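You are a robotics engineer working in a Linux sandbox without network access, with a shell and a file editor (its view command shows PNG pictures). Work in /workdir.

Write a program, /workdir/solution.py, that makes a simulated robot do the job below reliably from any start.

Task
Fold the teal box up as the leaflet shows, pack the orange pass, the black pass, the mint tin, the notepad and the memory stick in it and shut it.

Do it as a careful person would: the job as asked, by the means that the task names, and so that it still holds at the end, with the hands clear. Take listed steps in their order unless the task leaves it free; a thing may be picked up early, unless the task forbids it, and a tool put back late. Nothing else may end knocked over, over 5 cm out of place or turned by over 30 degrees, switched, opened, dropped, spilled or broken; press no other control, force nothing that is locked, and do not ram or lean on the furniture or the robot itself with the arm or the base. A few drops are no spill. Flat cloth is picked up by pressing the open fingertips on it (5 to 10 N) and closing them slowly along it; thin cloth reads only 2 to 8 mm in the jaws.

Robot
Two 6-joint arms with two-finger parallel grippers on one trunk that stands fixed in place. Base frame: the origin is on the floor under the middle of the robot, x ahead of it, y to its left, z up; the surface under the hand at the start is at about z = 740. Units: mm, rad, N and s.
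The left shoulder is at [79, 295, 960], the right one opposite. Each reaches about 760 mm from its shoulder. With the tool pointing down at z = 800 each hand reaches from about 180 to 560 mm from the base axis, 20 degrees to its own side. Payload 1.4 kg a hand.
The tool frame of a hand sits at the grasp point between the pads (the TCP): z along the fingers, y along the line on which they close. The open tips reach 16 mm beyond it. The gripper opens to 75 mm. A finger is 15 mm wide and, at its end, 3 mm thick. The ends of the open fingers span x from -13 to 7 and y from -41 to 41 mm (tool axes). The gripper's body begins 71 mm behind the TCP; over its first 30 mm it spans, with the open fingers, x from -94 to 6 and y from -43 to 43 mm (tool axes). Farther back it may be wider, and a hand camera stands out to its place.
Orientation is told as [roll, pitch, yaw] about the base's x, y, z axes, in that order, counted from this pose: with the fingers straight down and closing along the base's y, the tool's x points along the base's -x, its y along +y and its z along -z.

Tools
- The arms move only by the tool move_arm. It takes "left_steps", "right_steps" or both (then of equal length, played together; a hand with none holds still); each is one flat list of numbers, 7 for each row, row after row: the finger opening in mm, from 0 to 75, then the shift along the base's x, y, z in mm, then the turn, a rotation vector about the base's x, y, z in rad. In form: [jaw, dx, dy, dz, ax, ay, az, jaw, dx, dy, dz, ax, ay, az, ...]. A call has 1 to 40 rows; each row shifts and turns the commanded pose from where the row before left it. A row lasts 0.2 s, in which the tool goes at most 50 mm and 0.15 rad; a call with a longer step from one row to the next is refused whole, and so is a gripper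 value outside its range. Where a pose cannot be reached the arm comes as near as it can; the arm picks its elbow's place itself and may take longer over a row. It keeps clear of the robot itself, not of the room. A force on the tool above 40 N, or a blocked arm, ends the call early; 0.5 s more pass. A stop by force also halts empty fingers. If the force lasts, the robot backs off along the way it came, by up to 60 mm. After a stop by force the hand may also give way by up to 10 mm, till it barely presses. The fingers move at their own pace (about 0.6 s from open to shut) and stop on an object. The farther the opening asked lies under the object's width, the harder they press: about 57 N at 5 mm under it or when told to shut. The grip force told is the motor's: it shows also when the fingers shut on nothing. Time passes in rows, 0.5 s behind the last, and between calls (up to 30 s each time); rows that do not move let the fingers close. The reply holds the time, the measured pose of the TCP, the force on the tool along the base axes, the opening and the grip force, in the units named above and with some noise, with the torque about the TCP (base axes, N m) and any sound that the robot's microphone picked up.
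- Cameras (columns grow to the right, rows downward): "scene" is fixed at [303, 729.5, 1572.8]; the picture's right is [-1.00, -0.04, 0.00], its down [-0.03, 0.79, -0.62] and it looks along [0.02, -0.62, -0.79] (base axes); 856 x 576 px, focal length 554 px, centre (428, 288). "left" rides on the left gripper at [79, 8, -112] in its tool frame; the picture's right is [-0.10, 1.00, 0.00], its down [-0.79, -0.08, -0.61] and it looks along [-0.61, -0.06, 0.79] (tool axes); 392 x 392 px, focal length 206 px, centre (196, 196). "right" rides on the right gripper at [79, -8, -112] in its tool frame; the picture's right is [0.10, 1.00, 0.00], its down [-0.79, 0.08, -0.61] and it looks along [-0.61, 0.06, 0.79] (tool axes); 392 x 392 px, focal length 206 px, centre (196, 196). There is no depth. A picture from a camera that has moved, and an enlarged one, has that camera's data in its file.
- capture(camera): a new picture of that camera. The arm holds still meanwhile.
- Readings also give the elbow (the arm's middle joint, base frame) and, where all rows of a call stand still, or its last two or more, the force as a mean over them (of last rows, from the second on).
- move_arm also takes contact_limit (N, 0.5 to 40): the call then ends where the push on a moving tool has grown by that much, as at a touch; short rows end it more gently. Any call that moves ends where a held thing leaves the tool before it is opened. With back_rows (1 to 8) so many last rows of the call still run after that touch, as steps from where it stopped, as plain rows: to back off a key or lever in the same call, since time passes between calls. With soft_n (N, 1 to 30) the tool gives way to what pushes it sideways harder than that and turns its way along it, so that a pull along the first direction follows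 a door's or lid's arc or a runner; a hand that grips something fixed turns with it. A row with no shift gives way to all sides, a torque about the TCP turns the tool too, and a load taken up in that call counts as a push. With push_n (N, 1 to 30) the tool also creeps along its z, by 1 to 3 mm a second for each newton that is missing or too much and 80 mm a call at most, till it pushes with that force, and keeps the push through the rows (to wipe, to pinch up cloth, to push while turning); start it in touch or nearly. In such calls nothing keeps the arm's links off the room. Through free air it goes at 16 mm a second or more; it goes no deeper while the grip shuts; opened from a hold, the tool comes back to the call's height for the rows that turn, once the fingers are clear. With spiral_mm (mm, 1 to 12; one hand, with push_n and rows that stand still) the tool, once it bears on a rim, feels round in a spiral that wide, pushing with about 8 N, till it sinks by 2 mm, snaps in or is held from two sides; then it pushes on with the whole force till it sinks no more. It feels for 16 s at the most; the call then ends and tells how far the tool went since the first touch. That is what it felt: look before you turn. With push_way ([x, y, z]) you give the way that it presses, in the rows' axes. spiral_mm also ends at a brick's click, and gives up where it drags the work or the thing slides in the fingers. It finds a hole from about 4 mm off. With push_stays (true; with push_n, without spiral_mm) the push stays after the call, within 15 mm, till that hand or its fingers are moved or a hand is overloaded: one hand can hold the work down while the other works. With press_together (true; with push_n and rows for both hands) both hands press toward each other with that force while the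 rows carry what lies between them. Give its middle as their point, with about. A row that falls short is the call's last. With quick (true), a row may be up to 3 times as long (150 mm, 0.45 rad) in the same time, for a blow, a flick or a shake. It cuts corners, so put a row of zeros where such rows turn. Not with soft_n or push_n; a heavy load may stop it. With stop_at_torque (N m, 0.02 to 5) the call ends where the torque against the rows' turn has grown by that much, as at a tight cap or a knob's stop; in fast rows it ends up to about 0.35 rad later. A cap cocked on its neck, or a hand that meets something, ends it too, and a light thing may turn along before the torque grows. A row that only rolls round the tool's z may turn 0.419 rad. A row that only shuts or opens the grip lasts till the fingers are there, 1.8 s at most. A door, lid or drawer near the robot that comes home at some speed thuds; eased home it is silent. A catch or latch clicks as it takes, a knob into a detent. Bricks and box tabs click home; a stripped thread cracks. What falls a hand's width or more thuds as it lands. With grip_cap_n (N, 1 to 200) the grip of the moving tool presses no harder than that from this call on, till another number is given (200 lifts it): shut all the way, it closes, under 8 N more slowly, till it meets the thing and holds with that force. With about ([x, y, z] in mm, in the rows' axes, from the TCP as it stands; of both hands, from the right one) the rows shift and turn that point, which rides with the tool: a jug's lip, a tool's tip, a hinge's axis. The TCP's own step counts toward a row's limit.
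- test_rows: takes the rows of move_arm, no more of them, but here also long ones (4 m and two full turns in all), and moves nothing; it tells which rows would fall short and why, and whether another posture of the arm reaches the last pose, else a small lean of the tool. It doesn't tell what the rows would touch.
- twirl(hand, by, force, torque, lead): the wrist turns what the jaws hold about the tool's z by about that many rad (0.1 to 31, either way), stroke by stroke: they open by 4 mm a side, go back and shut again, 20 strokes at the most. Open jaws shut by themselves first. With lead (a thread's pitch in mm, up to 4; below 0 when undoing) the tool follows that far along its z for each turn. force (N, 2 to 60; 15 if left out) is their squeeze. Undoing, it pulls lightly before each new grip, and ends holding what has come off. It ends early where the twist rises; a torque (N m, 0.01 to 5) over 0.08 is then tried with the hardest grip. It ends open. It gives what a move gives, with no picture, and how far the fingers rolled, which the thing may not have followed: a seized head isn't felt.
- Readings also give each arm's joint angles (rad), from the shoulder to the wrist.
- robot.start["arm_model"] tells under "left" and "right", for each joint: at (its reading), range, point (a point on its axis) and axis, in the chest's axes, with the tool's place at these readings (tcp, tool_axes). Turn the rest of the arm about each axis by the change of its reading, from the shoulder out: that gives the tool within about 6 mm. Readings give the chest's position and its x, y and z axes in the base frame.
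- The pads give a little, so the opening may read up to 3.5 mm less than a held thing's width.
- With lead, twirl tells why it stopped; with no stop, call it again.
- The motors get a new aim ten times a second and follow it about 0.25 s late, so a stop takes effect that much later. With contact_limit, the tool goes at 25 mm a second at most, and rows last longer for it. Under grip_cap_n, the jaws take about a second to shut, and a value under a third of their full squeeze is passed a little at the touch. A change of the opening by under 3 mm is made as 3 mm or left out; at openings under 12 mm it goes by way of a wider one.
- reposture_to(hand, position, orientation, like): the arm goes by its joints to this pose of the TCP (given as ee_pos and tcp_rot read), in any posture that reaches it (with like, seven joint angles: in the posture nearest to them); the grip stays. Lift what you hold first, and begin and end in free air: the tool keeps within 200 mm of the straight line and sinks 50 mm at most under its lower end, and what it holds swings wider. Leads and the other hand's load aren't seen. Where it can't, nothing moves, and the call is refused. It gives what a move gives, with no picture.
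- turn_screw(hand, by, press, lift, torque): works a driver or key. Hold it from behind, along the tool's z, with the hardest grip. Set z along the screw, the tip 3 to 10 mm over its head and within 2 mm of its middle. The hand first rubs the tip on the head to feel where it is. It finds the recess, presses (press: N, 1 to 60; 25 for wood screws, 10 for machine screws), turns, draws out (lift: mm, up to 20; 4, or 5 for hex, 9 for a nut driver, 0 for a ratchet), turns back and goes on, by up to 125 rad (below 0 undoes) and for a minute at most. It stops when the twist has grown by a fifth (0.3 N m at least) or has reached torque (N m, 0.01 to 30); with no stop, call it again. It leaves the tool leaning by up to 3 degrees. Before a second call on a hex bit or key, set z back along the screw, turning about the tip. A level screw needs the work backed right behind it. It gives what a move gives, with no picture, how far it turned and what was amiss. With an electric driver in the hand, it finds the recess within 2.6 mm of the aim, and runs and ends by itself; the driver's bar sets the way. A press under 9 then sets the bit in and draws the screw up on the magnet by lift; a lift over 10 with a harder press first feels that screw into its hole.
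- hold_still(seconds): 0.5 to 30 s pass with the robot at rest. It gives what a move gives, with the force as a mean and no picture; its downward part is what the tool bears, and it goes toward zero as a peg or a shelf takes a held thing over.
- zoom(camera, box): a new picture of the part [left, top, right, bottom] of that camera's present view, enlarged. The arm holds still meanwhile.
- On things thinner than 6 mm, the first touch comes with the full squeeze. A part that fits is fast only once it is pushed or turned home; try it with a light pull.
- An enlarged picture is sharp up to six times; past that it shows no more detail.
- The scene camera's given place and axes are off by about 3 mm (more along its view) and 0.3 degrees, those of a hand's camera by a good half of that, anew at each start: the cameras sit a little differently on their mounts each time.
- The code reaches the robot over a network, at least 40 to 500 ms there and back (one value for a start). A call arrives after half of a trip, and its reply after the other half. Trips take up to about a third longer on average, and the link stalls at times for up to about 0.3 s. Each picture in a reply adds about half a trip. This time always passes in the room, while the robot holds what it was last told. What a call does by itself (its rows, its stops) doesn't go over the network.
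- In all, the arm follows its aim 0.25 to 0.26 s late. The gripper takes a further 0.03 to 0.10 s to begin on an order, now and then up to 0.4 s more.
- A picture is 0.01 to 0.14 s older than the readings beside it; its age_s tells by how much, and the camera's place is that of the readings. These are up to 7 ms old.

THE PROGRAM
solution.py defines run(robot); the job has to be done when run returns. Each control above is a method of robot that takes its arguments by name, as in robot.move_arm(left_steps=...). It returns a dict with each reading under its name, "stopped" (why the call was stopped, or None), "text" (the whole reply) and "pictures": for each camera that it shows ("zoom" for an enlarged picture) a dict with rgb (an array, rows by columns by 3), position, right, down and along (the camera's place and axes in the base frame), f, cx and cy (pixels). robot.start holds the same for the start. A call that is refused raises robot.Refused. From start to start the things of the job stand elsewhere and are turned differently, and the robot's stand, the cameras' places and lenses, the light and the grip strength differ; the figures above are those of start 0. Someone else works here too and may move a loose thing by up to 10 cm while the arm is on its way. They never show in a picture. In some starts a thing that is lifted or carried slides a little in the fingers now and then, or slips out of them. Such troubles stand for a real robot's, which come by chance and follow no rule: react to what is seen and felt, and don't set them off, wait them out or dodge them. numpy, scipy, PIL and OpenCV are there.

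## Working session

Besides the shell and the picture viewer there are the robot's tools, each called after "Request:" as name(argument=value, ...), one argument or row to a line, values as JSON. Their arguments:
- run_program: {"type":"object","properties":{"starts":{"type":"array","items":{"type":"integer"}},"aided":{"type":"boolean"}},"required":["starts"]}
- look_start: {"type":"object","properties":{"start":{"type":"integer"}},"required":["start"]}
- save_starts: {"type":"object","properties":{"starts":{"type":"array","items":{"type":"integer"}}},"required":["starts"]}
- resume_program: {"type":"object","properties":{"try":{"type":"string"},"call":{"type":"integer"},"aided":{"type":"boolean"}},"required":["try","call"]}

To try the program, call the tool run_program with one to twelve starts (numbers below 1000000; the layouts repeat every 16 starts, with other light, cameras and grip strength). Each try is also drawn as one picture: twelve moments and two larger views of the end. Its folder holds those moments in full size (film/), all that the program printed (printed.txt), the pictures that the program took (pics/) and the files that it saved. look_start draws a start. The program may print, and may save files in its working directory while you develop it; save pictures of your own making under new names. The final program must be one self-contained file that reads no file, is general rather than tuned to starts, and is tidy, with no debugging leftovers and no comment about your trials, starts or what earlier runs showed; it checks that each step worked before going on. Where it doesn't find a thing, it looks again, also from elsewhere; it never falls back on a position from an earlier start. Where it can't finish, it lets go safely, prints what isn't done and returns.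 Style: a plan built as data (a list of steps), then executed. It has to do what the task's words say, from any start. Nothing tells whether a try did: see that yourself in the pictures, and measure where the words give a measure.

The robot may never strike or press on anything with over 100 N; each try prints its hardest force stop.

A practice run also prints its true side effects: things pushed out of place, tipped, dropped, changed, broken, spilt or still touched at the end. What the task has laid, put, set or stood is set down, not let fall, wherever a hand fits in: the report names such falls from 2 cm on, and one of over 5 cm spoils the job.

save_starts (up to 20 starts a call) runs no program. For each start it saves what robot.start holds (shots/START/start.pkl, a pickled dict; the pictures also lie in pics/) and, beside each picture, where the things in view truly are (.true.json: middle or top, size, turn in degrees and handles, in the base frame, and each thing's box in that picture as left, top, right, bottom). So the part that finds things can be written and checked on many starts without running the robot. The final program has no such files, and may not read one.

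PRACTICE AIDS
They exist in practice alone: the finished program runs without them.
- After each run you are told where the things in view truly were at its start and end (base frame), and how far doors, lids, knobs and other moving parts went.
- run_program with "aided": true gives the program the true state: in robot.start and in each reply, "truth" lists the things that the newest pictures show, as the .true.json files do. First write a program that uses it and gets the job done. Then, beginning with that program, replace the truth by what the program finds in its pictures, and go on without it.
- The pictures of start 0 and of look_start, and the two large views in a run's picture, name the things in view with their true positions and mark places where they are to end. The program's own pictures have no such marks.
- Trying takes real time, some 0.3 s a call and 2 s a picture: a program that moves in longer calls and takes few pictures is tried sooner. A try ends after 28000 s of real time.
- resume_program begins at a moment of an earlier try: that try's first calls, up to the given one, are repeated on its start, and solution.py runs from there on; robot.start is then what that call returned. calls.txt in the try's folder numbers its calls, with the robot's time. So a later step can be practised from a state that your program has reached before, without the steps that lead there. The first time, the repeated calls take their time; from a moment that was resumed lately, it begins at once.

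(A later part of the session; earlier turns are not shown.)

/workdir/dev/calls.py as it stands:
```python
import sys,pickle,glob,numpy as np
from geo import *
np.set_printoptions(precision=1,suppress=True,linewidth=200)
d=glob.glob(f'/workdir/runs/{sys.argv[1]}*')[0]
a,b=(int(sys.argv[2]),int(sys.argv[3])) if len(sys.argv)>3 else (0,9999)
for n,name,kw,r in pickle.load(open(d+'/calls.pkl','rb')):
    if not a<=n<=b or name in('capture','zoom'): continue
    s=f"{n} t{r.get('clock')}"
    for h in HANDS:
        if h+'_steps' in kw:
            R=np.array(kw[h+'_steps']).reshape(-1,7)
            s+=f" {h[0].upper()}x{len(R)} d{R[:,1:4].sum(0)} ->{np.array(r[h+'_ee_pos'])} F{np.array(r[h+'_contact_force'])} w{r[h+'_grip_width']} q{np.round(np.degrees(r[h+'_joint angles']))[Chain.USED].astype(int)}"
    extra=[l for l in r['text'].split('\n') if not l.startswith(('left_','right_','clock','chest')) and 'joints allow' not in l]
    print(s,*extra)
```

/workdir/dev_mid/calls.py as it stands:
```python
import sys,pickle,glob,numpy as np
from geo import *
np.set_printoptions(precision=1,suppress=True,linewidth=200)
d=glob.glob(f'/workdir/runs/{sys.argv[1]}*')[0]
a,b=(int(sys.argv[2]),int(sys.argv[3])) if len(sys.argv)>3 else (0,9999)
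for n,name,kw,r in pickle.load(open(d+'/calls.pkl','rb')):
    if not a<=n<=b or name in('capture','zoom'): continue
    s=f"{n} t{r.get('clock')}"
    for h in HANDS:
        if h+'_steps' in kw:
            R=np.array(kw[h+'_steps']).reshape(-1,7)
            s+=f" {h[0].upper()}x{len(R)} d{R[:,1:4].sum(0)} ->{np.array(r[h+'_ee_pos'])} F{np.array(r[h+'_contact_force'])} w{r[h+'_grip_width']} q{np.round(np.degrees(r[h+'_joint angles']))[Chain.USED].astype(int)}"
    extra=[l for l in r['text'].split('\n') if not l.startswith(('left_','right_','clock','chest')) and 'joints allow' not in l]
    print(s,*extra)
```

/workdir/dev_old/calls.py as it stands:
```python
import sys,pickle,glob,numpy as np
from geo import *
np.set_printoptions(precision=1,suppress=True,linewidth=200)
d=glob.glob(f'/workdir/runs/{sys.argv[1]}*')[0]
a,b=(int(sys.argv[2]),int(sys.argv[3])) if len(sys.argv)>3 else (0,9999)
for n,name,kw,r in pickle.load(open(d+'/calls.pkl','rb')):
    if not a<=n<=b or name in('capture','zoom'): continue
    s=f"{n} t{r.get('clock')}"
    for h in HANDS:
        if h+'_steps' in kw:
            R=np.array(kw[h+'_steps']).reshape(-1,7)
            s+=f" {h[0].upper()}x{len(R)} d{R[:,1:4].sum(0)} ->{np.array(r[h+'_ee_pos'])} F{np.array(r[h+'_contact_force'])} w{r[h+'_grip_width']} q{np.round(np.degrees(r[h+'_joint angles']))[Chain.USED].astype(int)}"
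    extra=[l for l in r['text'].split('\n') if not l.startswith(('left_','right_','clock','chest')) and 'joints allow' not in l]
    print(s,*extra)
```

```bash
cd /workdir/dev && sed -n 258,392p work.py
```

```text
    tries, squeezes = 12, (12, 15, 9, 18)

    def ways(self, box, room):
        strokes, flat = [], box.folded(dict.fromkeys(self.names, 0))
        straight = [y for x, y in PANELS[self.names[-1]][3] if x == LENGTH[self.names[-1]]]
        for how in grid((-90, 90), (-20, -12, 0, 12, 20), (-26, -13, 0, 13, 26) if self.name == "wall top" else (-40, -20, 0, 20, 40)):
            fingers = Straddle(flat, self.name, *how)
            jaw = fingers.length + 14
            land = fingers.land(6, jaw)[-1]
            bend = fingers.rocking(14, jaw)[2:5:2] + [fingers.pry(14, jaw - 4)[-1], fingers.over(12, 120)]
            bend += [fingers.over(44, 125), fingers.over(44, self.peak)] * (self.peak > 120)
            if min(straight) + 10 < fingers.along < max(straight) - 10:
                strokes.append(Stroke(jaw, [PANELS[self.name][0], *self.names], abs(fingers.lean) / 40 + abs(fingers.along) / 1000, how,
                                      come=[land.hover(80)], bend=[land] + bend))
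        return Ways(strokes), None

    def do(self, job):
        (work,) = job.approach(self)
        fingers = Straddle(Box(work.move @ HOME, job.room.box.angles), self.name, *work.how)
        rest = (self.lift if fingers.angle < 52 else self.bend)(job.hands, job.hands.arm[work.hand], fingers)
        job.hands.follow(work.hand, [Point(job.hands.arm[work.hand].goal).hover(70)] + work.come)
        self.check(job, dict.fromkeys(self.names, max(rest, fingers.angle) / len(self.names)))

    def lift(self, hands, arm, fingers):
        back, flat = 14, fingers.angle < 8
        width, steep = back + fingers.span, back + 0.74 * fingers.length
        *down, met = fingers.meet(back, width)
        hands.follow(arm.hand, down)
        shift = (NUDGE - hands.trace(arm.hand, met, 2)) * met.way
        arm.trim, fingers.box = np.zeros(6), Box(pose(shift) @ fingers.box.frame, fingers.box.angles)
        self.squeezes = self.squeezes[1:] + self.squeezes[:1]
        for less in (0, 3.2, 6.4):
            stand = fingers.point(back, -3.5 if flat else -1, width - less, press=24 if flat else 21, thrust=3)
            hands.follow(arm.hand, [stand] + [stand._replace(jaw=stand.jaw - 3.2)] * 2, grip_cap_n=self.squeezes[-1] if flat else 15)
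            say("  stand", np.linalg.norm(shift).round(1), round(width), arm.width, arm.squeeze, hands.lag(arm.hand).round(), hands.body.reply[arm.hand + "_contact_force"])
            if arm.squeeze > 4 or not flat:
                break
        widths = [round(width), arm.width]  # DEV
        for _ in range(0 if flat else 4):
            if steep < arm.width < width + 1:
                width = arm.width - 2
                hands.follow(arm.hand, fingers.rocking(back, arm.width))
                widths.append(arm.width)  # DEV
        upright = arm.width <= steep
        if upright:
            hands.follow(arm.hand, [fingers.point(back, -1, width, thrust=2, squeeze=5) for width in np.arange(arm.width, back + 3, -4)])
            widths.append(arm.width)  # DEV
        hands.follow(arm.hand, fingers.pry(back, arm.width, 24 if flat else 19))
        say("  lift", *widths, arm.width, "G", hands.body.reply[arm.hand + "_grip_force"])
        hands.follow(arm.hand, fingers.release(back, 27, arm.width, min(back + fingers.span + 13, 75)))
        return rest_after(112 if upright else fingers.angle + 35)

    def bend(self, hands, arm, fingers):
        back = min(46, 66 - fingers.span)
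        closing = [fingers.point(back, 0, width, squeeze=1) for width in np.arange(70, back + 2, -5)]
        over = [fingers.over(back, angle) for angle in np.arange(self.peak, 89, -6)]
        hands.follow(arm.hand, fingers.land(back, 75) + closing + over[::-1] + over[:1] * 2, grip_cap_n=18)
        hands.body.wait(9)
        say("  bend", arm.width, tangle(self.name), "G", hands.body.reply[arm.hand + "_grip_force"])
        hands.follow(arm.hand, over[1::2] + fingers.release(back, 0, back + 2, 75))
        self.peak = min(self.peak + 3, 172)
        return rest_after(self.peak)


class Push(Step):
    """One hand pushes an ear or a raised side far over and keeps it there a while; the other holds the box."""

    @property
    def ears(self):
        return [name for name, panel in PANELS.items() if panel[0] == self.name]

    @property
    def result(self):
        return super().result | (dict.fromkeys(self.ears, -30) or {PANELS[self.name][0]: 86})

    @property
    def ranges(self):
        bent_back = self.ears or [self.name.replace("front", "back")]
        return dict.fromkeys(bent_back, (-55, 15)) | {self.name: (-45 * ("ear" in self.name), 110)}

    def ways(self, box, room):
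        name, strokes = self.name, []
        if "ear" in name:
            box = box.folded({PANELS[name][0]: 85})
            holds = wall_holds(box, PANELS[name][0])
            options = [(tool(yaw, *lean), (40, np.sign(box.poses[name][2, 1]) * 4), lean[0] / 150, (yaw, *lean))
                       for yaw, lean in grid(range(0, 360, 45), [(0, 0)] + grid((18, 28), range(0, 360, 45)))]
        else:
            holds = floor_holds(box, box.folded({name: self.peak}))
            options = [(leaning(box.creases[name], yaw, -lean, tilt), (40, along), (abs(tilt) + abs(lean - 10)) / 150 + abs(abs(yaw) - 90) / 300, (yaw, lean, tilt, along))
                       for yaw, lean, tilt, along in grid((-120, -90, -60, 60, 90, 120), (-10, 0, 10, 20), (-18, 0, 18), (-45, 0, 45))]
        for r, spot, dislike, how in options:
            push = pushing(box, name, self.peak, r, spot)
            after = sprung(box, push[-1].box)
            back = [point.clear(FREE, 10) for point in pushing(after.folded({name: after.angles[name] - 10}), name, self.peak, r, spot, 3)[2::-1]]
            first, last = (point.clear(-14 * unit(point.way * (1, 1, 0))) for point in (push[0], back[-1]))
            strokes.append(Stroke(0, [name], dislike, how, come=[first.hover(85), first], push=push, leave=back + [last, last.hover(85)]))
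        return Ways(strokes), holds

    def do(self, job):
        work, hold = job.take_hold(self)
        job.hands.follow(work.hand, work.push[:-2])
        job.hands.trace(work.hand, work.push[-2])
        short = job.hands.trace(work.hand, work.push[-1], 1)
        job.body.wait(11)
        say("  push", self.peak, tangle(self.name), "short", round(short, 1), "trim", job.hands.arm[work.hand].trim[:3].round())
        job.let_go(work, hold)
        self.check(job, self.result)
        if self.lack(job.room) < 15:
            self.peak = min(self.peak + 4 + self.lack(job.room), 168)


class RaiseFront(Step):
    """One hand takes the inner wall and draws the front wall up by it."""
    ranges = {"front wall": (0, 90), FRONT[1:]: (10, 120)}

    def ways(self, box, room):
        crease, strokes = box.creases[self.name], []
        front, slope = box.angles[self.name], sum(box.angles[name] for name in FRONT)
        for how in grid((-90, 90), (-18, 0, 18), (-25, 0, 25), (105, 115, 125)):
            yaw, tilt, along, last = how

            def point(front, slope, pull, jaw):
                state = box.folded({self.name: front} | dict.fromkeys(FRONT[1:], (slope - front) / 2))
                grip = at(put(state.poses["inner wall"], (34, along, 0)), leaning(crease, yaw, slope - 90, tilt))
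                return Point(grip, state.poses[self.name][:3, :3] @ (pull / 2, 0, pull), 6, state, state.poses[self.name][:3, 2], jaw)
            first, end = point(front, slope, 0, 26), point(self.result[self.name], 90, 0, 26)
            lift = [point(angle, np.interp(angle, (0, self.peak), (90, last)), 4, 1) for angle in np.linspace(front, self.peak, 6)[1:]]
            above = first.clear(-45 * first.pose[:3, 2])
            strokes.append(Stroke(26, FRONT, abs(tilt) / 100 + (125 - last) / 150, how, come=[above.hover(), above], reach=[first],
                                  lift=lift, leave=[end._replace(jaw=1)] + [end] * 4 + [end.hover(115)]))
        return Ways(strokes), floor_holds(box, lift[-1].box, 20)

    def do(self, job):
        work, hold = job.take_hold(self)
```

```bash
cd /workdir/dev && cat moves.py look.py
```

```text
# ---------------------------------------------------------------- choosing and making moves

PARK = {"left": pose((260, 470, 990), tool(0)), "right": pose((260, -470, 990), tool(0))}
OTHER = dict(zip(HANDS, HANDS[::-1]))
# back, aside and up
DETOURS = [(0, 0, 0), (0, 0, 50), (40, 0, 100), (0, 90, 40), (40, 90, 110), (60, 0, 170), (50, 180, 90), (80, 120, 190)]


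class Trouble(Exception):
    """A step can't go on as planned."""


class Stroke:
    """One way for a hand to do something, as named lists of points. How tells it from the others of its kind."""

    def __init__(self, jaw, touched, dislike, how, **parts):
        self.jaw, self.touched, self.dislike, self.how, self.parts = jaw, touched, dislike, how, parts
        self.points = sum(parts.values(), [])

    def placed(self, hand, move):
        """The stroke as one hand makes it, moved from where it was planned."""
        stroke = copy.copy(self)
        vars(stroke).update({part: [point.placed(move) for point in points] for part, points in self.parts.items()}, hand=hand, move=move)
        return stroke


class Ways:
    """The strokes of one kind for which the box leaves room."""

    def __init__(self, strokes, hands=HANDS):
        points = [point for stroke in strokes for point in stroke.points]
        poses, pushes = np.array([point.pose for point in points]), np.array([point.push for point in points])
        jaws = np.array([point.jaw or stroke.jaw for stroke in strokes for point in stroke.points])
        room, kinds = np.zeros(len(points)), {}
        for k, kind in enumerate((point.box, tuple(stroke.touched)) for stroke in strokes for point in stroke.points):
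            kinds.setdefault(kind, []).append(k)
        for kind, numbers in kinds.items():
            for some in np.array_split(numbers, len(numbers) // 100 + 1):
                room[some] = box_room(hand_balls(poses[some], jaws[some]), *kind)
        room = room.reshape(len(strokes), -1).min(1)
        dislikes = np.array([stroke.dislike for stroke in strokes]) - 0.6 * np.minimum(room, 1)
        self.hands, self.touched = hands, list(strokes[0].touched)
        self.strokes = list(itertools.compress(strokes, room > 0))
        self.poses, self.pushes, self.jaws = (a.reshape(len(strokes), -1, *a.shape[1:])[room > 0] for a in (poses, pushes, jaws))
        self.dislikes = (dislikes - dislikes.min())[room > 0]


class Hands:
    """Picks among ways to do a thing the one with the most room, and takes the hands there."""

    def __init__(self, body, room):
        self.body, self.room, self.arm = body, room, body.arm

    def borne(self, poses, pushes):
        """The room between fingers that press down and the table's edge."""
        return np.where(pushes[..., 2] < -7, poses[..., 0, :3] @ TIP + poses[..., 0, 3] - self.room.edge, np.inf) / 15

    def hope(self, ways, move):
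        """About what the best score may be at the most."""
        some = slice(None, None, len(ways.strokes) // 150 + 1)
        poses = move @ ways.poses[some, 1::max(ways.poses.shape[1] // 5, 1)]
        room = np.min([off_stand(hand_balls(poses, 0)).min((1, 2)) / 25, self.borne(move @ ways.poses[some], ways.pushes[some]).min(1)], 0, initial=1)
        reach = np.max([posture(self.arm[hand], poses)[1].min(1) / 0.3 for hand in ways.hands], 0)
        return (np.minimum(room, reach) - ways.dislikes[some]).max(initial=-1)

    def rate(self, hand, ways, move, ignored):
        """The strokes that leave a hand room, the best first: their numbers, that room, their true and their ordered balls."""
        arm, poses = self.arm[hand], move @ ways.poses
        k = np.flatnonzero(posture(arm, poses)[1].min(1) > 0)
        poses, pushes = poses[k], ways.pushes[k] @ move[:3, :3].T
        centres, inside = balls(arm, poses, ways.jaws[k])
        told, told_inside = ordered(arm, poses, pushes, ways.jaws[k])
        room = np.min([self.room.score(centres, inside, ways.touched + ignored), told_inside / 0.1,
                       off_stand(told).min(-1) / 12, self.borne(poses, pushes)], (0, 2), initial=1)
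        order = [i for i in np.argsort(ways.dislikes[k] - room, kind="stable") if room[i] > 0]
        return k[order], room[order], centres[order], told[order]

    def best(self, works, holds, move, ignored=()):
        """The score of the best stroke, or pair of strokes for the two hands, and the strokes."""
        best = (-1.0, [])
        for hand in works.hands:
            rated = list(zip(*self.rate(hand, works, move, list(ignored))))[:24]
            if holds and rated:
                numbers, rooms, others, others_told = self.rate(OTHER[hand], holds, move, list(ignored))
            for k, room, centres, told in rated:
                if room - works.dislikes[k] <= best[0]:
                    break
                if not holds:
                    best = (room - works.dislikes[k], [(works.strokes[k], hand)])
                    continue
                if not len(numbers):
                    break
                dislikes = works.dislikes[k] + holds.dislikes[numbers]
                hopes = np.min([rooms, apart(told[1::2], others_told[:, -1], OUTERMOST).min(0) / 20 - 1], 0, initial=room) - dislikes
                for j in np.argsort(-hopes, kind="stable")[:12]:
                    if hopes[j] <= best[0]:
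                        break
                    between_them = min(apart(centres, others[j, -1]).min() / 40, apart(told, others_told[j, -1]).min() / 20 - 1,
                                       apart(told[0], others_told[j, 0]).min() / 15 - 1)
                    score = min(hopes[j], between_them - dislikes[j])
                    if between_them > 0 and score > best[0]:
                        best = (score, [(works.strokes[k], hand), (holds.strokes[numbers[j]], OTHER[hand])])
        return best[0], [stroke.placed(hand, move) for stroke, hand in best[1]]

    def route(self, hand, start, goal, jaw, other, load=None, ignored=()):
        """The score of the best way from one pose to another, past the other hand's balls, and the way. A load is points of the tool."""
        arm, room = self.arm[hand], self.room
        ends = posture(arm, np.array([start, goal]))[0]
        count = int(max(np.abs(ends[1] - ends[0]).max() / 0.12, np.linalg.norm(gap(start, goal)[:3]) / 30)) + 1
        t = np.linspace(0, 1, count + 1)
        line = pose(arm.errors[6:9]) @ arm.chain.forward(ends[0] + t[:, None] * (ends[1] - ends[0]))[0]
        line[0], line[-1] = start, goal
        best = (-np.inf, None)
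        for k, (back, aside, up) in enumerate(DETOURS):
            path = line.copy()
            path[:, :3, 3] += np.minimum(1.3 * np.sin(np.pi * t), 1)[:, None] * vec(-back, aside * arm.side, up)
            centres, inside = balls(arm, path, jaw)
            away = np.clip(np.minimum(*(np.linalg.norm(centres[:, 0] - end[0], axis=1) for end in centres[[0, -1]])) / 12, 1, 6)
            over_box = np.minimum(box_room(centres, room.box) / away, 1)
            if load is not None:
                over_box = np.minimum(over_box, [(room.box.distances(put(step, load)).min() - 9) / 20 for step in path])
            scores = np.min([room.score(centres, inside, ignored), over_box, apart(centres, other)[:, 0] / 25 - 0.8], 0)
            best = max(best, (0.7 * scores.min() + 0.3 * over_box.min() * (scores.min() > 0) - 0.03 * k, list(path[1:])), key=score_of)
            if all(along.min() > min(along[0], along[-1]) - 0.1 for along in (scores, over_box)):
                break
        return best

    def arrive(self, goals, jaws=None):
        """Takes the hands to these poses, one after the other, by way of their resting places where that is safer."""
        jaws = {hand: arm.jaw for hand, arm in self.arm.items()} | (jaws or {})
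        direct = [(hand, goal) for hand, goal in goals.items()
                  if distance(self.arm[hand].goal, goal) > 2 or jaws[hand] != self.arm[hand].jaw]
        plans = [direct, direct[::-1]] + [[(hand, PARK[hand])] + order for order in (direct, direct[::-1]) for hand, _ in direct]
        best = (-np.inf, None)
        for plan in plans:
            where, legs = {hand: arm.goal for hand, arm in self.arm.items()}, []
            for hand, goal in plan:
                other = OTHER[hand]
                blocking = balls(self.arm[other], where[other], max(jaws[other], self.arm[other].jaw))[0]
                legs.append((*self.route(hand, where[hand], goal, max(jaws[hand], self.arm[hand].jaw), blocking), hand))
                where[hand] = goal
            best = max(best, (min((leg[0] for leg in legs), default=1) - 0.05 * len(legs), legs), key=score_of)
            if best[0] > 0.5:
                break
        if best[0] < 0.2: say("route", round(best[0], 2))  # DEV
        for _, path, hand in best[1]:
            self.relax(hand, [Point(step, pace=48, jaw=jaws[hand]) for step in path], grip_cap_n=200)

    def together(self, paths, **options):
        stopped = self.body.move(paths, **options)
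        if stopped:
            raise Trouble(f"an arm was stopped ({stopped})")

    def follow(self, hand, points, **options):
        self.together({hand: points}, **options)

    def relax(self, hand, points, **options):
        self.arm[hand].trim = np.zeros(6)
        self.follow(hand, points, **options)

    def lag(self, hand):
        arm = self.arm[hand]
        return put(arm.goal, TIP) - put(arm.now(), TIP)

    def trace(self, hand, point, within=np.inf):
        """Goes to a point, and makes up for what the fingertips fell short along its way."""
        for _ in range(5):
            self.follow(hand, [point])
            short = self.lag(hand) @ point.way
            if np.isfinite(within) and short < within:
                break
            self.arm[hand].trim[:3] += point.way * np.clip(0.8 * short, -5, 8)
            if short < within:
                break
        return short

    def retreat(self):
        """Takes the pushes off, lets go and lifts both hands clear."""
        for hand, arm in sorted(self.arm.items(), key=lambda item: -item[1].push[2]):
            arm.trim = np.zeros(6)
            still = Point(arm.goal, jaw=min(arm.width + 12, 75) if arm.width > 1 else arm.jaw)
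            self.body.move({hand: [still] * 4})
            self.body.move({hand: [still.hover(110)]})
        for hand in HANDS:
            self.body.anchor(hand)


# ---------------------------------------------------------------- looking

class Eyes:
    """Keeps the room as the cameras show it."""

    def __init__(self, hands):
        self.hands, self.body, self.room = hands, hands.body, hands.room
        self.wide = View(self.body.robot.start["pictures"]["scene"])
        self.off = dict.fromkeys(HANDS, np.eye(4))

    def take(self, camera, points=None):
        """A picture that is ready for matching; the scene's is enlarged to some points."""
        crop = None
        if camera == "scene" and points is not None:
            px, size = self.wide.project(points).reshape(-1, 2), vec(*self.wide.teal.shape[::-1])
            half = size * np.clip(((np.ptp(px, axis=0) + 50) / size).max(), 0.25, 1) / 2
            middle = np.clip((px.min(0) + px.max(0)) / 2, half, size - half)
            crop = np.r_[middle - half, middle + half].round().tolist()
        view = self.body.look(camera, crop)
        keep(self.hands, camera, view)  # DEV
        prepare(view, [balls(arm, arm.now(), arm.width)[0] for arm in self.body.arm.values()], self.room.box)
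        view.camera = camera
        if camera == "scene":
            view.pivot, view.spread = view.pose[:3, 3].copy(), np.repeat((0.5, 0.0008), 3)
        else:
            view.pivot, view.spread = put(self.body.arm[camera].now(), TIP), np.repeat((1.8, 0.007), 3)
        return view

    def visit(self, hand, target, away=220, swing=0):
        """Takes a hand to where its camera sees a point from above, and gives that picture; None where it can't."""
        arm, options = self.hands.arm[hand], []
        for yaw, lean, more in grid((0, -25, 25, -50, 50, -80, 80), (0, 15, 30, 45), (0, 50, 110)):
            heading = bearing(arm, target)
            goal = looking(arm, target, tool(heading + swing + yaw, lean, heading), away + more)
            centres, inside = balls(arm, goal, 75)
            room = min(1, self.room.score(centres, inside), box_room(centres, self.room.box) / 3)
            options.append((room - abs(yaw) / 300 - lean / 150 - more / 400, room, goal))
        _, room, goal = max(options, key=score_of)
        if room < 0.3:
            return None
        other = self.hands.arm[OTHER[hand]]
        crowded = apart(balls(arm, goal, 75)[0], balls(other, other.goal, 75)[0]).min() < 70
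        self.hands.arrive((PARK if crowded else {}) | {hand: goal}, {hand: 75})
        return self.take(hand)

    def survey(self):
        """Finds the blank, the errors of the scene camera and of the arms, the leaflet and the loose things."""
        for _ in range(3):
            self.hands.arrive(PARK)
            self.room.box, share = find_blank(self.take("scene"))
            view = self.take("scene", self.room.box.corners())
            self.room.box = blank = locate(view, self.room.box, (0.01, 1e-5))[0]
            self.body.scene = locate(view, blank, (3, 0.005))[1] @ self.body.scene
            world(blank)  # DEV
            ahead = [self.calibrate(hand) for hand in HANDS] if share > 0.4 else [None]
            if all(ahead):
                break
        else:
            raise Trouble("the flat box wasn't found")
        leaflet = find_leaflet(ahead + [self.take("scene")], blank)
        if leaflet is not None:
            self.room.things["leaflet"] = leaflet
        self.seek(list(LOOKS))
        self.room.edge = min(blank.frame[0, 3] - 160, *(frame[0, 3] - 30 for frame in self.room.things.values()))
        across = [frame[1, 3] for frame in self.room.things.values()]
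        self.room.span = min(across) - 60, max(across) + 60
        say("survey edge", round(self.room.edge), *[f"{k[:3]}{xyyaw(f).round()}" for k, f in self.room.things.items()])

    def calibrate(self, hand):
        """Learns an arm's errors from pictures of the flat blank. If they agree, gives a picture of what lies beyond it."""
        arm, shots, view = self.hands.arm[hand], [], None
        for goal in survey_poses(arm, self.room):
            self.hands.arrive({hand: goal}, {hand: 75})
            shot = self.take(hand)
            edges = match_outline(shot, self.room.box)
            if edges:
                shots.append((shot, edges))
                if len(shots) in (1, 3):
                    fit_arm(arm, shots)
        while len(shots) > 4 and not view:
            misfit = fit_arm(arm, shots)
            shots.pop(misfit.argmax())
            if misfit.max() < 0.8:
                self.hands.arrive({hand: pose((330, 230 * arm.side, 1010), tool(-20 * arm.side, 48, -20 * arm.side))})
                view = self.take(hand)
        self.hands.arrive(PARK)
        return view

    def spot(self, name, view, least=0.68):
        """Notes where a picture shows a thing. Gives the likeness, or 0 where that is too little."""
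        likeness, frame = find_thing(view, name, self.room.box) if view else (0, None)
        if likeness > least:
            self.room.things[name] = frame
        if view: spotted(name, view, likeness, frame)  # DEV
        return likeness * (likeness > least)

    def seek(self, names):
        """Looks for things from more and more places, till all are found."""
        def pictures():
            self.hands.arrive(PARK, dict.fromkeys(HANDS, 75))
            yield from map(self.take, ("scene", *HANDS))
            box = self.room.box
            for hand in HANDS:
                yield self.visit(hand, box.frame[:3, 3], 280)
            for (x, y), (hand, arm) in grid([(560, 400), (330, 420), (560, 120), (280, 120), (450, 600)], self.hands.arm.items()):
                yield self.visit(hand, vec(x, y * arm.side, TABLE), 330)

        for view in pictures():
            names = [name for name in names if not self.spot(name, view)]
            if not names:
                return
        raise Trouble(f"the {' and the '.join(names)} can't be found")

    def inspect(self, name):
        """Finds a thing and takes a close look at it."""
        likeness = 0
        for swing in (0, 40, -40):
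            place = self.room.things[name][:3, 3]
            likeness = self.spot(name, self.visit(nearer(place), place, 200, swing), likeness or 0.68) or likeness
            if likeness > 0.78:
                return
            if not likeness:
                self.seek([name])

    def see(self, ranges=None, visits=4):
        """Brings the box up to date. Ranges are the limits of the angles that may have changed much."""
        ranges, box = ranges or {}, self.room.box
        loose = [name for names in ranges for name in np.atleast_1d(names)]
        fast = {"back wall", "lid"} - set(loose) | set(LATCHED if box.latched else ())
        spread = np.r_[25, 25, 8, [0.2 if name in fast else 25 if name in loose else 1.5 if abs(box.angles[name]) < 3 else 3 for name in NAMES[1:]]]
        near = [hand for hand, arm in self.body.arm.items() if distance(arm.goal, PARK[hand]) > 50]
        views = [self.take(camera, box.corners()) for camera in near + ["scene"]]
        for visit in range(visits + 1):
            found, covariance, corrections, sought, seen = fit(search(box, views, ranges), box, spread, views)
            unsure = [names for names in ranges if not settled(found, np.atleast_1d(names), covariance, sought, seen)]
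            lost = seen.sum() < max(40, 0.5 * sought.sum())
            saw(found, views, ranges, covariance, corrections, sought, seen)  # DEV
            if visit == visits or not lost and (not unsure or visit >= 2):
                break
            panel = "floor" if lost else np.atleast_1d(unsure[0])[-1]
            target = found.corners()[NAMES.index(panel)].mean(0)
            view = self.visit((nearer(target), OTHER[nearer(target)])[visit % 2], target, 290 if lost else 210, 40 * (visit // 2))
            views += [view] * bool(view)
        self.room.box = found
        self.off |= {view.camera: inv(correction) for view, correction in zip(views, corrections)}

    def move_for(self, hand, planned=HOME):
        """What takes strokes from where they were planned to the box, as this hand has to aim at it."""
        return self.off[hand] @ self.room.box.frame @ inv(planned)


def settled(box, names, covariance, sought, seen):
    """Whether the pictures tell well enough how far these creases are folded together."""
    pick = np.isin(NAMES, names)
    weights, angle = np.r_[0, 0, pick], sum(box.angles[name] for name in names)
    matters = 1 if "ear" in names[0] or angle > 40 else 0.5
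    return np.sqrt(weights @ covariance @ weights) * matters < 3.5 and seen[pick].sum() >= 0.4 * sought[pick].sum()


def bearing(arm, point):
    return np.degrees(np.arctan2(point[1] - 300 * arm.side, point[0] - 60))


def stretch(frame):
    """How far a place lies from the nearer shoulder."""
    return np.hypot(frame[0, 3] - 60, abs(frame[1, 3]) - 300)


def nearer(point):
    return "left" if point[1] > 0 else "right"
```

```bash
cd /workdir/runs/084_start48 && awk '/STEP 30/{f=1} f' log.txt | cut -c1-260 | head -50; echo ------; cd ../084_start49 && awk '/STEP 20/{f=1} f' log.txt | cut -c1-220 | head -40
```

```text
[650] STEP 30 Shut lid t 1288 cpu 92
[650]  settle [1.0] l(-90, 32, 0, 0) r(90, 0, 0) 
[655]  see lrs 331/538 367,-65,0 e5,-2,0 l1,6,-2 r1,-1,-1
[659]   swing [357.0, -67.0] t0 Lid60 Lw90 Rw94 Fl78 T88 [ 0.  3. -2.]
[661]   67 [357.0, -67.0] t0 Lid70 Lw90 Rw94 Fl78 T88 [0. 0. 1.]
[662]   in [357.0, -58.0] t0 Lid76 Lw90 Rw94 Fl90 T88 [-0.  0.  1.] [ 2. -5. -2.]
[663]   tuck [357.0, -57.0] t0 Lid78 Lw90 Rw94 Fl90 T88 [-0. -1. -2.] [ 3. -5. -0.]
[664]   tuck [357.0, -57.0] t0 Lid74 Lw90 Rw94 Fl94 T88 [-1.  0. -9.] [ 3. -4. -1.]
[665]   tuck [357.0, -59.0] t0 Lid74 Lw90 Rw94 Fl94 T88 [ -1.  -0. -16.] [ 4. -3.  2.]
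[671]  see lrs 210/307 366,-55,0 e4,1,0 l3,0,0 r2,-2,1 B85~1 B48~2 Lid37~3(40)
[673]  see lrsl 265/395 366,-55,0 e4,1,0 l2,1,1 r3,-1,1 l0,-3,1 B86~1 B45~2 Lid41~2(57)! Fl78~1(95)!
[676]  see lrslr 350/627 367,-56,0 e0,-1,2 l1,2,4 r3,0,0 l1,-1,-2 r0,-2,-1 B86~0(74)! B39~1(35) Lid47~1(39)! Lw80~1(90)!
[676]  settle [-1.0] 
[676] TROUBLE the arms have no room
[684]  see rs 285/373 368,-55,-2 e1,0,0 r-1,0,2 B75~0(74) B36~1(35) Lid39~1(39)
[687]  see rsl 402/551 368,-56,-2 e1,0,0 r-1,0,2 l0,0,2 B74~0(74) B37~1(35) Lid38~1(39)
[687]  settle [-1.0] 
[687] TROUBLE the arms have no room
[695]  see ls 206/331 371,-55,-1 e4,0,1 l0,1,1 B74~0(74) B34~1(35) Lid40~1(39)
[695]  settle [-1.0] 
[695] TROUBLE the arms have no room
[703]  see ls 231/358 371,-55,-1 e4,1,1 l0,0,0 B75~0(74) B33~1(35) Lid42~1(39)
  File "solution.py", line 2258, in run
    main(robot)
    ~~~~^^^^^^^
  File "solution.py", line 2310, in main
    execute(job,plan)
    ~~~~~~~^^^^^^^^^^
  File "solution.py", line 2195, in execute
    raise Trouble(f"the {step.name} doesn't stay as it should")
solmod.Trouble: the lid doesn't stay as it should
[703] END cpu 101 clock None
------
[609] STEP 20 Pack orange pass t 1421 cpu 101
[611]   spot ora r 0.81 356,-335,148 e3,3 z748
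[611]  carry orange pass right 21 lean 0.0 [326. -53. 180.]
[613]   spot ora r 0.82 355,-336,147 e2,1 z748
[615]   grip 20.5 [ 0.  2. -1.]
[618]  see rs 135/162 381,-32,0 e1,0,0 r-1,-1,1
[623]   spot ora r 0.82 329,-53,-179 e2,1 z751
[623] STEP 21 Pack black pass t 1454 cpu 102
[625]   spot bla s 0.72 128,-345,-6 e-421,-83 z748
[626]   spot bla s 0.73 126,-363,2 e-423,-101 z748
[627]   spot bla s 0.82 127,-358,-6 e-422,-96 z748
[628]   spot bla s 0.74 126,-352,12 e-423,-90 z748
[629]   spot bla s 0.8 126,-363,-176 e-423,-101 z748
[630]   spot bla s 0.74 127,-347,12 e-422,-85 z748
[631]   spot bla s 0.72 127,-356,-3 e-422,-94 z748
[632]   spot bla s 0.71 128,-338,11 e-421,-76 z748
[633]   spot bla s 0.73 125,-359,-167 e-424,-97 z748
[634]   spot bla s 0.76 128,-352,13 e-422,-90 z748
[635]   spot bla s 0.79 127,-358,-165 e-423,-96 z748
[636]   spot bla s 0.81 126,-368,179 e-424,-106 z748
[637]   spot bla s 0.68 127,-355,2 e-422,-93 z748
[638]   spot bla s 0.76 129,-354,-166 e-421,-92 z748
[639]   spot bla s 0.72 126,-359,-2 e-424,-97 z748
[640]   spot bla s 0.74 126,-356,180 e-423,-94 z748
[641]   spot bla s 0.78 126,-362,-178 e-423,-100 z748
[642]   spot bla s 0.79 126,-360,-2 e-423,-98 z748
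[643]   spot bla s 0.75 130,-358,-177 e-419,-96 z748
[644]   spot bla s 0.8 127,-354,-168 e-422,-92 z748
[645]   spot bla s 0.72 125,-360,-2 e-424,-98 z748
[646]   spot bla s 0.78 127,-362,178 e-423,-100 z748
[647]   spot bla s 0.72 125,-353,3 e-424,-91 z748
[648]   spot bla s 0.83 125,-360,-2 e-424,-98 z748
  File "solution.py", line 2258, in run
    main(robot)
    ~~~~^^^^^^^
  File "solution.py", line 2310, in main
    execute(job,plan)
    ~~~~~~~^^^^^^^^^^
  File "solution.py", line 2195, in execute
    raise Trouble(f"the {step.name} doesn't stay as it should")
```

```bash
cd /workdir/dev && cat harness.py | sed -n 1,101p | cut -c1-240; python calls.py 084_start48 656 668 | cut -c1-260; ls ../runs/084_start48/film | head -20
```

```text
import pickle, os, sys, time, traceback
np.set_printoptions(precision=1, suppress=True, linewidth=220)
SHORT={'left side':'Ls','right side':'Rs','left front ear':'Lf','right front ear':'Rf','left back ear':'Lb','right back ear':'Rb','front wall':'F','wall top':'T','inner wall':'I','back wall':'B','lid':'Lid','left lid wing':'Lw','right lid w
class Spy:
    """dev wrapper: counts calls, logs"""
    def __init__(self, robot, n=0):
        self.r=robot; self.n=n; self.start=robot.start; self.Refused=robot.Refused; self.truth=robot.start.get('truth'); self.log=[]
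    def __getattr__(self, name):
        def call(**kw):
            self.n+=1
            r=getattr(self.r,name)(**kw)
            self.truth=r.get('truth',self.truth)
            self.log.append((self.n,name,kw,{k:v for k,v in r.items() if k!='pictures'}))
            for k,p in r.get('pictures',{}).items():
                self.last=p
            return r
        return call
    def __getstate__(self): return {}
    def __setstate__(self,s): pass
SPY=None
LOG=None
def say(*a):
    print(f'[{SPY.n}]',*a,file=LOG,flush=True)
def tstate():
    if not SPY.truth: return ''
    T={t['name']:t for t in SPY.truth}; b=T.get('teal box')
    return (f"box {b['centre']} y{b['yaw']:.0f} t{b['tilt']} " if b else '')+' '.join(f"{s}{T['teal box '+n]['now']:.0f}" for n,s in SHORT.items() if 'teal box '+n in T)
import types
def _mod():
    m=types.ModuleType('solmod'); sys.modules['solmod']=m
    for n,c in list(globals().items()):
        if isinstance(c,type) and c.__module__ in ('<run_path>','solution','solmod','__main__'): c.__module__='solmod'; setattr(m,n,c)
def checkpoint(name,state):
    pickle.dump((SPY.n,state),open(f'ck_{name}.pkl','wb')); say('CHECKPOINT',name)
def begin(robot,resume=None):
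    global SPY,LOG
    LOG=open('log.txt','w'); _mod()
    SPY=Spy(robot)
    if resume:
        SPY.n,state=pickle.load(open('/workdir/runs/'+resume,'rb'))
        return state
def true_box(truth,box):
    T={t['name']:t for t in truth}
    ang={n:T['teal box '+n]['now'] for n in NAMES if 'teal box '+n in T}
    box=box.folded(ang)
    if 'teal box lid' in T and 'teal box back wall' not in T:
        box=box.folded({'back wall':np.degrees(np.arcsin(np.clip((T['teal box lid']['pivot'][2]-741.5)/52.8,-1,1)))})
    local=Box(np.eye(4),box.angles)
    A=[local.creases[n][:2,3] for n in ang]; B=[T['teal box '+n]['pivot'][:2] for n in ang]
    if 'teal box' in T: A.append((0,0)); B.append(T['teal box']['centre'][:2])
    A,B=np.array(A),np.array(B); frame=box.frame
    if len(A)>2:
        a,b=A-A.mean(0),B-B.mean(0)
        yaw=np.arctan2((a[:,0]*b[:,1]-a[:,1]*b[:,0]).sum(),(a*b).sum())
        frame=flat_pose(*(B.mean(0)-rot((0,0,yaw))[:2,:2]@A.mean(0)),yaw)
    return Box(frame,box.angles),ang
def run(robot):
    t=time.process_time()
    try:
        main(robot)
    except Exception:
        LOG.write(''.join(traceback.format_exc().splitlines(True)[-9:])); print('EXC')
    finally:
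        say('END cpu',round(time.process_time()-t),'clock',SPY.log[-1][3].get('clock') if SPY.log else 0)
        pickle.dump(SPY.log,open('calls.pkl','wb')); pickle.dump(VIEWS,open('views.pkl','wb')); LOG.close()
VIEWS=[]
def keep(hands,camera,view):
    picture=dict(SPY.last); picture['rgb']=cv2.imencode('.jpg',np.asarray(picture['rgb'])[...,:3],[cv2.IMWRITE_JPEG_QUALITY,98,cv2.IMWRITE_JPEG_SAMPLING_FACTOR,cv2.IMWRITE_JPEG_SAMPLING_FACTOR_444])[1]
    VIEWS.append(dict(n=SPY.n,camera=camera,picture=picture,pose=view.pose,truth=SPY.truth,frame=hands.room.box.frame,angles=hands.room.box.angles,things=dict(hands.room.things),
                      arms=[balls(a,a.now(),a.width)[0] for a in hands.arm.values()],tips={h:put(a.now(),TIP) for h,a in hands.arm.items()}))
def xyyaw(f): return np.r_[f[:2,3],np.degrees(yaw_of(f))]
WORLD=[np.eye(4)]
def world(box): WORLD[0]=box.frame@inv(true_box(SPY.truth,box)[0].frame) if SPY.truth else np.eye(4)
def tangle(name):
    T={t['name']:t for t in SPY.truth or []}
    return T.get('teal box '+name,{}).get('now')
def lstate():
    T={t['name']:t for t in SPY.truth or []}; b=T.get('teal box'); l=T.get('teal box lid')
    return (f"{b['centre'][:2]} t{b['tilt']} " if b else '')+' '.join(f"{SHORT[n]}{T['teal box '+n]['now']:.0f}" for n in ('back wall','lid','left lid wing','right lid wing','lid flap','wall top') if 'teal box '+n in T)
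def ints(a): return ','.join(str(int(round(x))) for x in a)
def saw(box,views,ranges,cov,corrections,sought,seen):
    out=[' see',''.join(v.camera[0] for v in views),f'{seen.sum()}/{sought.sum()}',ints(xyyaw(box.frame))]
    ang={}
    if SPY.truth:
        tb,ang=true_box([t for v in VIEWS[-len(views):] for t in v['truth']],box)
        out.append('e'+ints(gap(WORLD[0]@tb.frame,box.frame)[[0,1,5]]*(1,1,57)))
    out+=[v.camera[0]+ints(put(c,v.pivot)-v.pivot) for v,c in zip(views,corrections) if v.camera!='scene']
    groups=[tuple(np.atleast_1d(k)) for k in ranges]
    for g in groups+[g for g in [(n,) for n in NAMES[1:] if n not in FRONT[1:]]+[FRONT[1:]] if g not in groups]:
        w=np.r_[0,0,np.isin(NAMES,g)]; a=sum(box.angles[n] for n in g); t=sum(ang[n] for n in g) if all(n in ang for n in g) else None
        if g in groups or t is not None and abs(t-a)>5: out.append(f"{SHORT[g[0]]}{a:.0f}~{np.sqrt(w@cov@w):.0f}"+(f"({t:.0f})" if t is not None else '')+('!' if t is not None and abs(t-a)>8 else ''))
    say(*out)
def spotted(name,view,s,frame):
    T={t['name']:t for t in SPY.truth or []}.get(name)
    if frame is not None and s>.5: say('  spot',name[:3],view.camera[0],round(s,2),ints(xyyaw(frame)),'e'+ints((inv(WORLD[0])@frame)[:2,3]-T['centre'][:2])+f" z{T['centre'][2]:.0f}" if T else '')
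STOP=[None]
def stage(job,plan):
    k=len(PLAN)-len(plan); pickle.dump((SPY.n,(job,plan,WORLD[0])),open(f'ck_{k}.pkl','wb'))
    say('STEP',k,type(plan[0]).__name__,plan[0].name,'t',round(job.body.reply['clock']),'cpu',round(time.process_time()))
    return k==STOP[0]
656 t1298.1 Rx11 d[-11.1 -21.8 -82.1] ->[ 360.5 -161.6  799.5] F[-1.  -0.5 15.4] w0.0 q[  4  39 111  34  44  -2]
657 t1300.3 Lx8 d[  -1.9  -39.5 -101.9] ->[355.6 263.9 765.8] F[-0.2  0.8  1.8] w0.0 q[ -8  38 113  35  59 -12]
658 t1309.1 Lx40 d[   6.8 -277.   164.5] ->[359.2 -10.  928.5] F[1.3 2.1 1.5] w0.0 q[33 28 88 46 64 35]
659 t1311.8 Lx11 d[ -6.1 -55.6 -68.6] ->[357.3 -74.9 870.7] F[-4.5  3.3  0.8] w0.0 q[40 38 87 33 65 43]
660 t1314.7 Rx11 d[ 15.  -12.5  93. ] ->[ 363.5 -193.9  849.8] F[-0.9  0.3 -1.5] w0.0 q[ -2  33 106  49  44  -9]
661 t1316.7 Lx7 d[  1.7 -10.2 -15. ] ->[357.2 -81.3 851.1] F[-2.   2.4  1. ] w0.0 q[41 41 86 32 66 43]
662 t1319.3 Rx10 d[ -6.4  54.5 -20.6] ->[ 361.6 -144.6  832.1] F[ 1.4 -2.2  1.5] w0.0 q[  6  34 110  36  42   2]
663 t1320.9 Lx5 d[ -2.   -1.4 -11.3] ->[357.4 -83.2 844.7] F[-2.3  3.8  3.2] w0.0 q[41 42 86 31 66 43] Rx5 d[  1.5  -8.7 -16.2] ->[ 360.8 -149.2  815.9] F[ 0.3 -0.2  1.6] w0.0 q[  5  36 111  34  42   1]
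664 t1322.2 Lx3 d[-1.  -1.1 -8.4] ->[357.6 -86.5 845. ] F[1.  2.1 5.2] w0.0 q[41 42 86 30 65 44] Rx3 d[-0.2 -1.8 -6.9] ->[ 360.6 -151.8  809.3] F[-0.3 -0.4  1.7] w0.0 q[  5  37 111  32  43   0]
665 t1323.4 Lx3 d[-0.3 -1.2 -7.7] ->[358.3 -87.9 844.4] F[-0.5  3.7  7.5] w0.0 q[41 42 86 29 65 44] Rx3 d[-0.  -3.7 -1.8] ->[ 359.2 -154.2  806.4] F[-1.5  0.2  1.2] w0.0 q[  5  37 111  33  43   0]
666 t1326.0 Rx10 d[  4.4 -73.7  42.3] ->[ 363.9 -226.8  845.3] F[ 3.5 -0.4 -2.1] w0.0 q[ -7  35 103  54  45 -17]
667 t1328.7 Lx10 d[  8.6  15.1 193.6] ->[ 360.7  -70.6 1014. ] F[-4.7  3.  -2.3] w0.0 q[39 35 58 66 65 42]
668 t1335.2
00_0s.png
01_50s.png
02_77s.png
03_133s.png
04_197s.png
05_317s.png
06_455s.png
07_660s.png
08_771s.png
09_951s.png
10_1118s.png
11_1376s.png
```

```bash
cd /workdir/runs; for s in 50 51 52 53 55 57 58; do echo == $s; awk '/STEP 30/{f=1} f' 084_start$s/log.txt | grep -v "File\|~~~\|main(\|execute(" | cut -c1-200 | head -14; done
```

```text
== 50
[812] STEP 30 Shut lid t 1910 cpu 124
[812]  settle [1.0] l(-90, 32, 0, 0) r(90, 0, 0) 
[817]  see lrs 357/498 372,-38,3 e1,0,0 l0,2,-1 r0,-3,1
[821]   swing [386.0, -36.0] t0 B90 Lid57 Lw90 Rw96 Fl80 T83 [ 0.  3. -4.]
[823]   67 [386.0, -36.0] t0 B90 Lid68 Lw90 Rw96 Fl80 T83 [ 0.  1. -2.]
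[824]   in [386.0, -36.0] t0 B88 Lid71 Lw90 Rw96 Fl115 T83 [ 0. -0. -1.] [ 2. -2. -0.]
[825]   tuck [385.0, -35.0] t0 B87 Lid77 Lw90 Rw96 Fl110 T83 [ 1. -2. -0.] [ 3. -3. -0.]
[826]   tuck [385.0, -35.0] t0 B87 Lid80 Lw90 Rw96 Fl109 T83 [ 1. -2. -2.] [ 3. -4.  0.]
[827]   tuck [385.0, -35.0] t0 B87 Lid84 Lw90 Rw96 Fl100 T83 [ 1. -2. -1.] [ 3. -0.  2.]
[830]   91 [385.0, -35.0] t0 B90 Lid92 Lw90 Rw96 Fl88 T83 [-0.  1. -3.]
[835]  see lrs 239/379 370,-35,3 e-1,2,0 l2,1,-1 r0,-2,0 B179~4(180) B91~1(88) Lid88~4(92)
[838]  see lrsr 315/478 369,-36,3 e-1,1,0 l1,1,0 r0,-2,0 r0,1,0 B180~2(180) B91~1(88) Lid88~3(92)
[840]  see lrsrr 339/528 369,-36,3 e-1,1,0 l1,1,0 r0,-2,0 r0,1,0 r0,0,0 B180~2(180) B91~1(88) Lid89~2(92)
[841] END cpu 129 clock 2002.4
== 51
[767] STEP 30 Shut lid t 1540 cpu 110
[767]  settle [1.0] l(-90, 32, 0, 0) r(90, 0, 0) 
[772]  see lrs 484/603 377,-106,-8 e1,-1,0 l0,4,0 r0,-2,0
[776]   swing [373.0, -107.0] t0 Lid57 Lw90 Rw92 Fl80 T91 [ 2.  3. -3.]
[778]   67 [373.0, -107.0] t0 Lid68 Lw90 Rw92 Fl80 T91 [ 2.  1. -1.]
[779]   in [373.0, -107.0] t0 Lid70 Lw90 Rw92 Fl118 T91 [ 2.  0. -1.] [-1. -5.  4.]
[780]   tuck [373.0, -106.0] t0 Lid77 Lw90 Rw92 Fl111 T91 [ 2. -1. -0.] [-1. -4.  4.]
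[781]   tuck [373.0, -106.0] t0 Lid80 Lw90 Rw92 Fl109 T91 [ 2. -1. -1.] [-0. -4.  5.]
[782]   tuck [373.0, -106.0] t0 Lid83 Lw90 Rw92 Fl106 T91 [ 2. -1. -2.] [-0. -4.  7.]
[785]   91 [373.0, -106.0] t0 Lid94 Lw90 Rw92 Fl86 T91 [3. 1. 0.]
[790]  see lrs 271/315 377,-104,-8 e1,2,0 l-1,1,1 r1,-3,1 B180~6 B89~0 Lid91~6(94)
[793]  see lrsr 337/399 378,-104,-8 e1,0,0 l0,0,1 r-1,-3,1 r0,1,1 B179~12(182) B89~0(88) Lid90~12(94)
[796]  see lrsrl 416/498 378,-104,-8 e2,0,0 l0,0,1 r0,-4,1 r0,1,2 l-2,0,2 B180~8(182) B89~0(88) Lid91~8(94)
[797] END cpu 115 clock 1631.7
== 52
[833] STEP 30 Shut lid t 1625 cpu 113
[833]  settle [0.87] l(-90, 32, 0, 40) r(90, 0, 0) 
[838]  see lrs 437/627 413,-2,-6 e2,0,0 l-2,4,1 r0,-3,1
[842]   swing [407.0, -26.0] t0 Lid40 Lw84 Fl80 T91 [  1.  -3. -31.]
[844]   67 [412.0, -64.0] t0 B91 Lid40 Lw82 Fl79 T91 [ -6.  10. -29.]
[845]   in [412.0, -64.0] t0 Lid40 Lw82 Rw81 Fl92 T91 [ -6.  10. -29.] [ 2. -5. -2.]
[846]   tuck [413.0, -66.0] t0 Lid40 Lw82 Fl102 T91 [ -7.  10. -37.] [-0. -6. -5.]
[847]   tuck [413.0, -67.0] t0 Lid40 Lw82 Fl89 T91 [ -7.   9. -43.] [-0. -7. -7.]
[848]   tuck [415.0, -80.0] t0 B91 Lid40 Lw81 Fl80 T91 [ -9.  15. -43.] [ 1. -4. -2.]
[854]  see lrs 62/295 407,49,5 e-9,101,3 l-1,-1,0 r0,-1,2 B111~1 B60~1 Lid51~1
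[856]  see lrsl 90/468 409,40,3 e-7,118,-2 l-2,0,0 r0,0,2 l0,0,0 B106~1 B51~1 Lid55~2(18)!
[859]  see lrslr 142/725 409,45,3 e-7,123,-2 l-2,-2,0 r0,0,2 l0,1,0 r0,-2,1 B109~1(56)! B57~1(39)! Lid53~1(18)!
[862]  see lrslrl 129/965 418,46,-6 e2,124,-11 l-3,-1,0 r1,0,0 l1,0,0 r-1,0,1 l0,-1,0 B108~0(56)! B44~2(39) Lid63~2(18)!
[865]  see lrslrlr 180/1043 412,46,2 e-5,124,-4 l-2,-1,0 r0,1,2 l1,2,-1 r0,-1,1 l0,-3,1 r-5,-2,-1 B100~1(56)! B61~1(39)! Lid39~1(18)!
== 53
[756] STEP 30 Shut lid t 1717 cpu 110
[756]  settle [1.0] l(-90, 32, 0, 0) r(90, 0, 0) 
[761]  see lrs 409/628 403,-46,0 e1,1,0 l1,-1,2 r0,-3,1
[765]   swing [407.0, -51.0] t0 Lid56 Lw91 Rw90 Fl81 T91 [-1.  3. -3.]
[767]   67 [407.0, -51.0] t0 Lid66 Lw91 Rw90 Fl81 T91 [-0.  2. -1.]
[768]   in [407.0, -51.0] t0 Lid67 Lw91 Rw90 Fl119 T91 [-1.  1. -0.] [ 4. -5. -1.]
[769]   tuck [407.0, -51.0] t0 Lid74 Lw91 Rw90 Fl112 T91 [-0. -0. -1.] [ 5. -4.  1.]
[770]   tuck [407.0, -51.0] t0 Lid78 Lw91 Rw90 Fl110 T91 [-1. -1. -1.] [ 4. -4.  1.]
[771]   tuck [407.0, -50.0] t0 Lid82 Lw91 Rw90 Fl105 T91 [-1. -1. -1.] [ 5. -2.  2.]
[774]   91 [407.0, -50.0] t0 B90 Lid93 Lw91 Rw90 Fl88 T91 [-0.  1.  0.]
[779]  see lrs 256/286 403,-46,0 e1,2,0 l2,0,1 r0,-3,0 B179~5 B90~1 Lid89~5(92)
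[782]  see lrsr 330/388 402,-47,0 e0,0,0 l2,0,1 r0,-3,0 r1,1,0 B179~4(180) B90~1(88) Lid89~5(92)
[785]  see lrsrl 408/495 403,-47,0 e1,0,0 l1,1,2 r0,-4,1 r1,1,1 l-2,0,2 B180~1(180) B89~1(88) Lid92~1(92)
[786] END cpu 115 clock 1812.6
== 55
[767] STEP 30 Shut lid t 1504 cpu 110
[767]  settle [1.0] l(-90, 32, 0, 0) r(90, 0, 0) 
[773]  see lrs 348/522 361,-68,-10 e4,-1,0 l3,1,0 r2,-2,1
[777]   swing [354.0, -71.0] t0 Lid57 Lw89 Rw95 Fl79 T91 [ 1.  3. -2.]
[779]   67 [354.0, -71.0] t0 Lid67 Lw89 Rw95 Fl79 T91 [0. 2. 0.]
[780]   in [354.0, -71.0] t0 Lid68 Lw89 Rw95 Fl114 T91 [0. 1. 0.] [ 2. -4. -0.]
[781]   tuck [354.0, -71.0] t0 Lid76 Lw89 Rw95 Fl106 T91 [-0. -0.  2.] [ 3. -3. -0.]
[782]   tuck [354.0, -71.0] t0 Lid79 Lw89 Rw95 Fl105 T91 [-0. -1.  0.] [ 2. -2.  0.]
[783]   tuck [354.0, -70.0] t0 Lid84 Lw89 Rw95 Fl99 T91 [-0. -1.  2.] [ 2. -1.  1.]
[786]   91 [354.0, -70.0] t0 Lid93 Lw89 Rw95 Fl87 T91 [0. 1. 3.]
[791]  see lrs 204/232 362,-67,-10 e5,1,0 l4,1,1 r1,-3,2 B180~2 B88~1 Lid92~2(93)
[793]  see lrsl 284/339 361,-67,-10 e3,0,0 l3,1,1 r1,-3,1 l3,0,1 B180~2(181) B89~1(88) Lid91~3(93)
[795] END cpu 113 clock 1583.6
== 57
[771] STEP 30 Shut lid t 1700 cpu 105
[771]  settle [0.82] l(-90, 32, -18, 0) r(90, 0, 0) 
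[776]  see lrs 399/521 380,-26,-11 e1,-1,0 l1,3,-1 r0,-3,1
[780]   swing [382.0, -30.0] t0 Lid57 Lw90 Rw94 Fl79 T84 [ 1.  3. -4.]
[782]   67 [382.0, -30.0] t0 Lid68 Lw90 Rw94 Fl79 T84 [ 1.  2. -0.]
[783]   in [382.0, -30.0] t0 Lid71 Lw90 Rw94 Fl114 T84 [0. 1. 0.] [ 2. -3.  0.]
[784]   tuck [382.0, -30.0] t0 Lid77 Lw90 Rw94 Fl109 T84 [-0. -0.  1.] [ 2. -2.  1.]
[785]   tuck [382.0, -30.0] t0 Lid81 Lw90 Rw94 Fl107 T84 [-1. -0.  0.] [ 2. -2.  2.]
[786]   tuck [382.0, -29.0] t0 Lid84 Lw90 Rw94 Fl100 T84 [-1. -1.  1.] [ 2. -1.  3.]
[789]   91 [382.0, -29.0] t0 Lid93 Lw90 Rw94 Fl87 T84 [-2.  2. -1.]
[794]  see lrs 190/224 379,-23,-11 e0,2,0 l2,0,0 r0,-3,0 B180~1 B90~1 Lid90~1(92)
[796] END cpu 107 clock 1779.6
== 58
[749] STEP 30 Shut lid t 1601 cpu 111
[749]  settle [0.83] r(90, 32, 0, 40) l(-90, 0, 45) 
[754]  see lrs 409/620 349,98,166 e1,-1,0 l0,3,1 r1,-1,1
[758]   swing [354.0, 98.0] t0 Lid55 Lw91 Rw93 Fl77 T91 [-1. -5. -6.]
[760]   67 [354.0, 98.0] t0 Lid65 Lw91 Fl77 T91 [-2. -4. -3.]
[761]   in [355.0, 88.0] t0 Lid67 Lw91 Rw93 Fl101 T91 [-2. -3. -2.] [ 5.  4. -5.]
[762]   tuck [355.0, 88.0] t0 Lid74 Lw91 Rw93 Fl98 T91 [-1. -2. -2.] [ 6.  4. -1.]
[763]   tuck [355.0, 88.0] t0 Lid77 Lw91 Fl96 T91 [-1. -2. -2.] [ 6.  5. -1.]
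[764]   tuck [355.0, 88.0] t0 Lid80 Lw91 Fl95 T91 [-1. -1. -4.] [ 5.  4. -1.]
[767]   91 [355.0, 88.0] t0 Lid94 Lw91 Fl86 T91 [-0. -2.  1.]
[772]  see lrs 291/418 350,88,174 e0,-4,0 l-1,2,0 r3,-2,-2 B190~2 B92~0 Lid97~2(94) Fl91~3(86)
[774] END cpu 113 clock 1676.4
```

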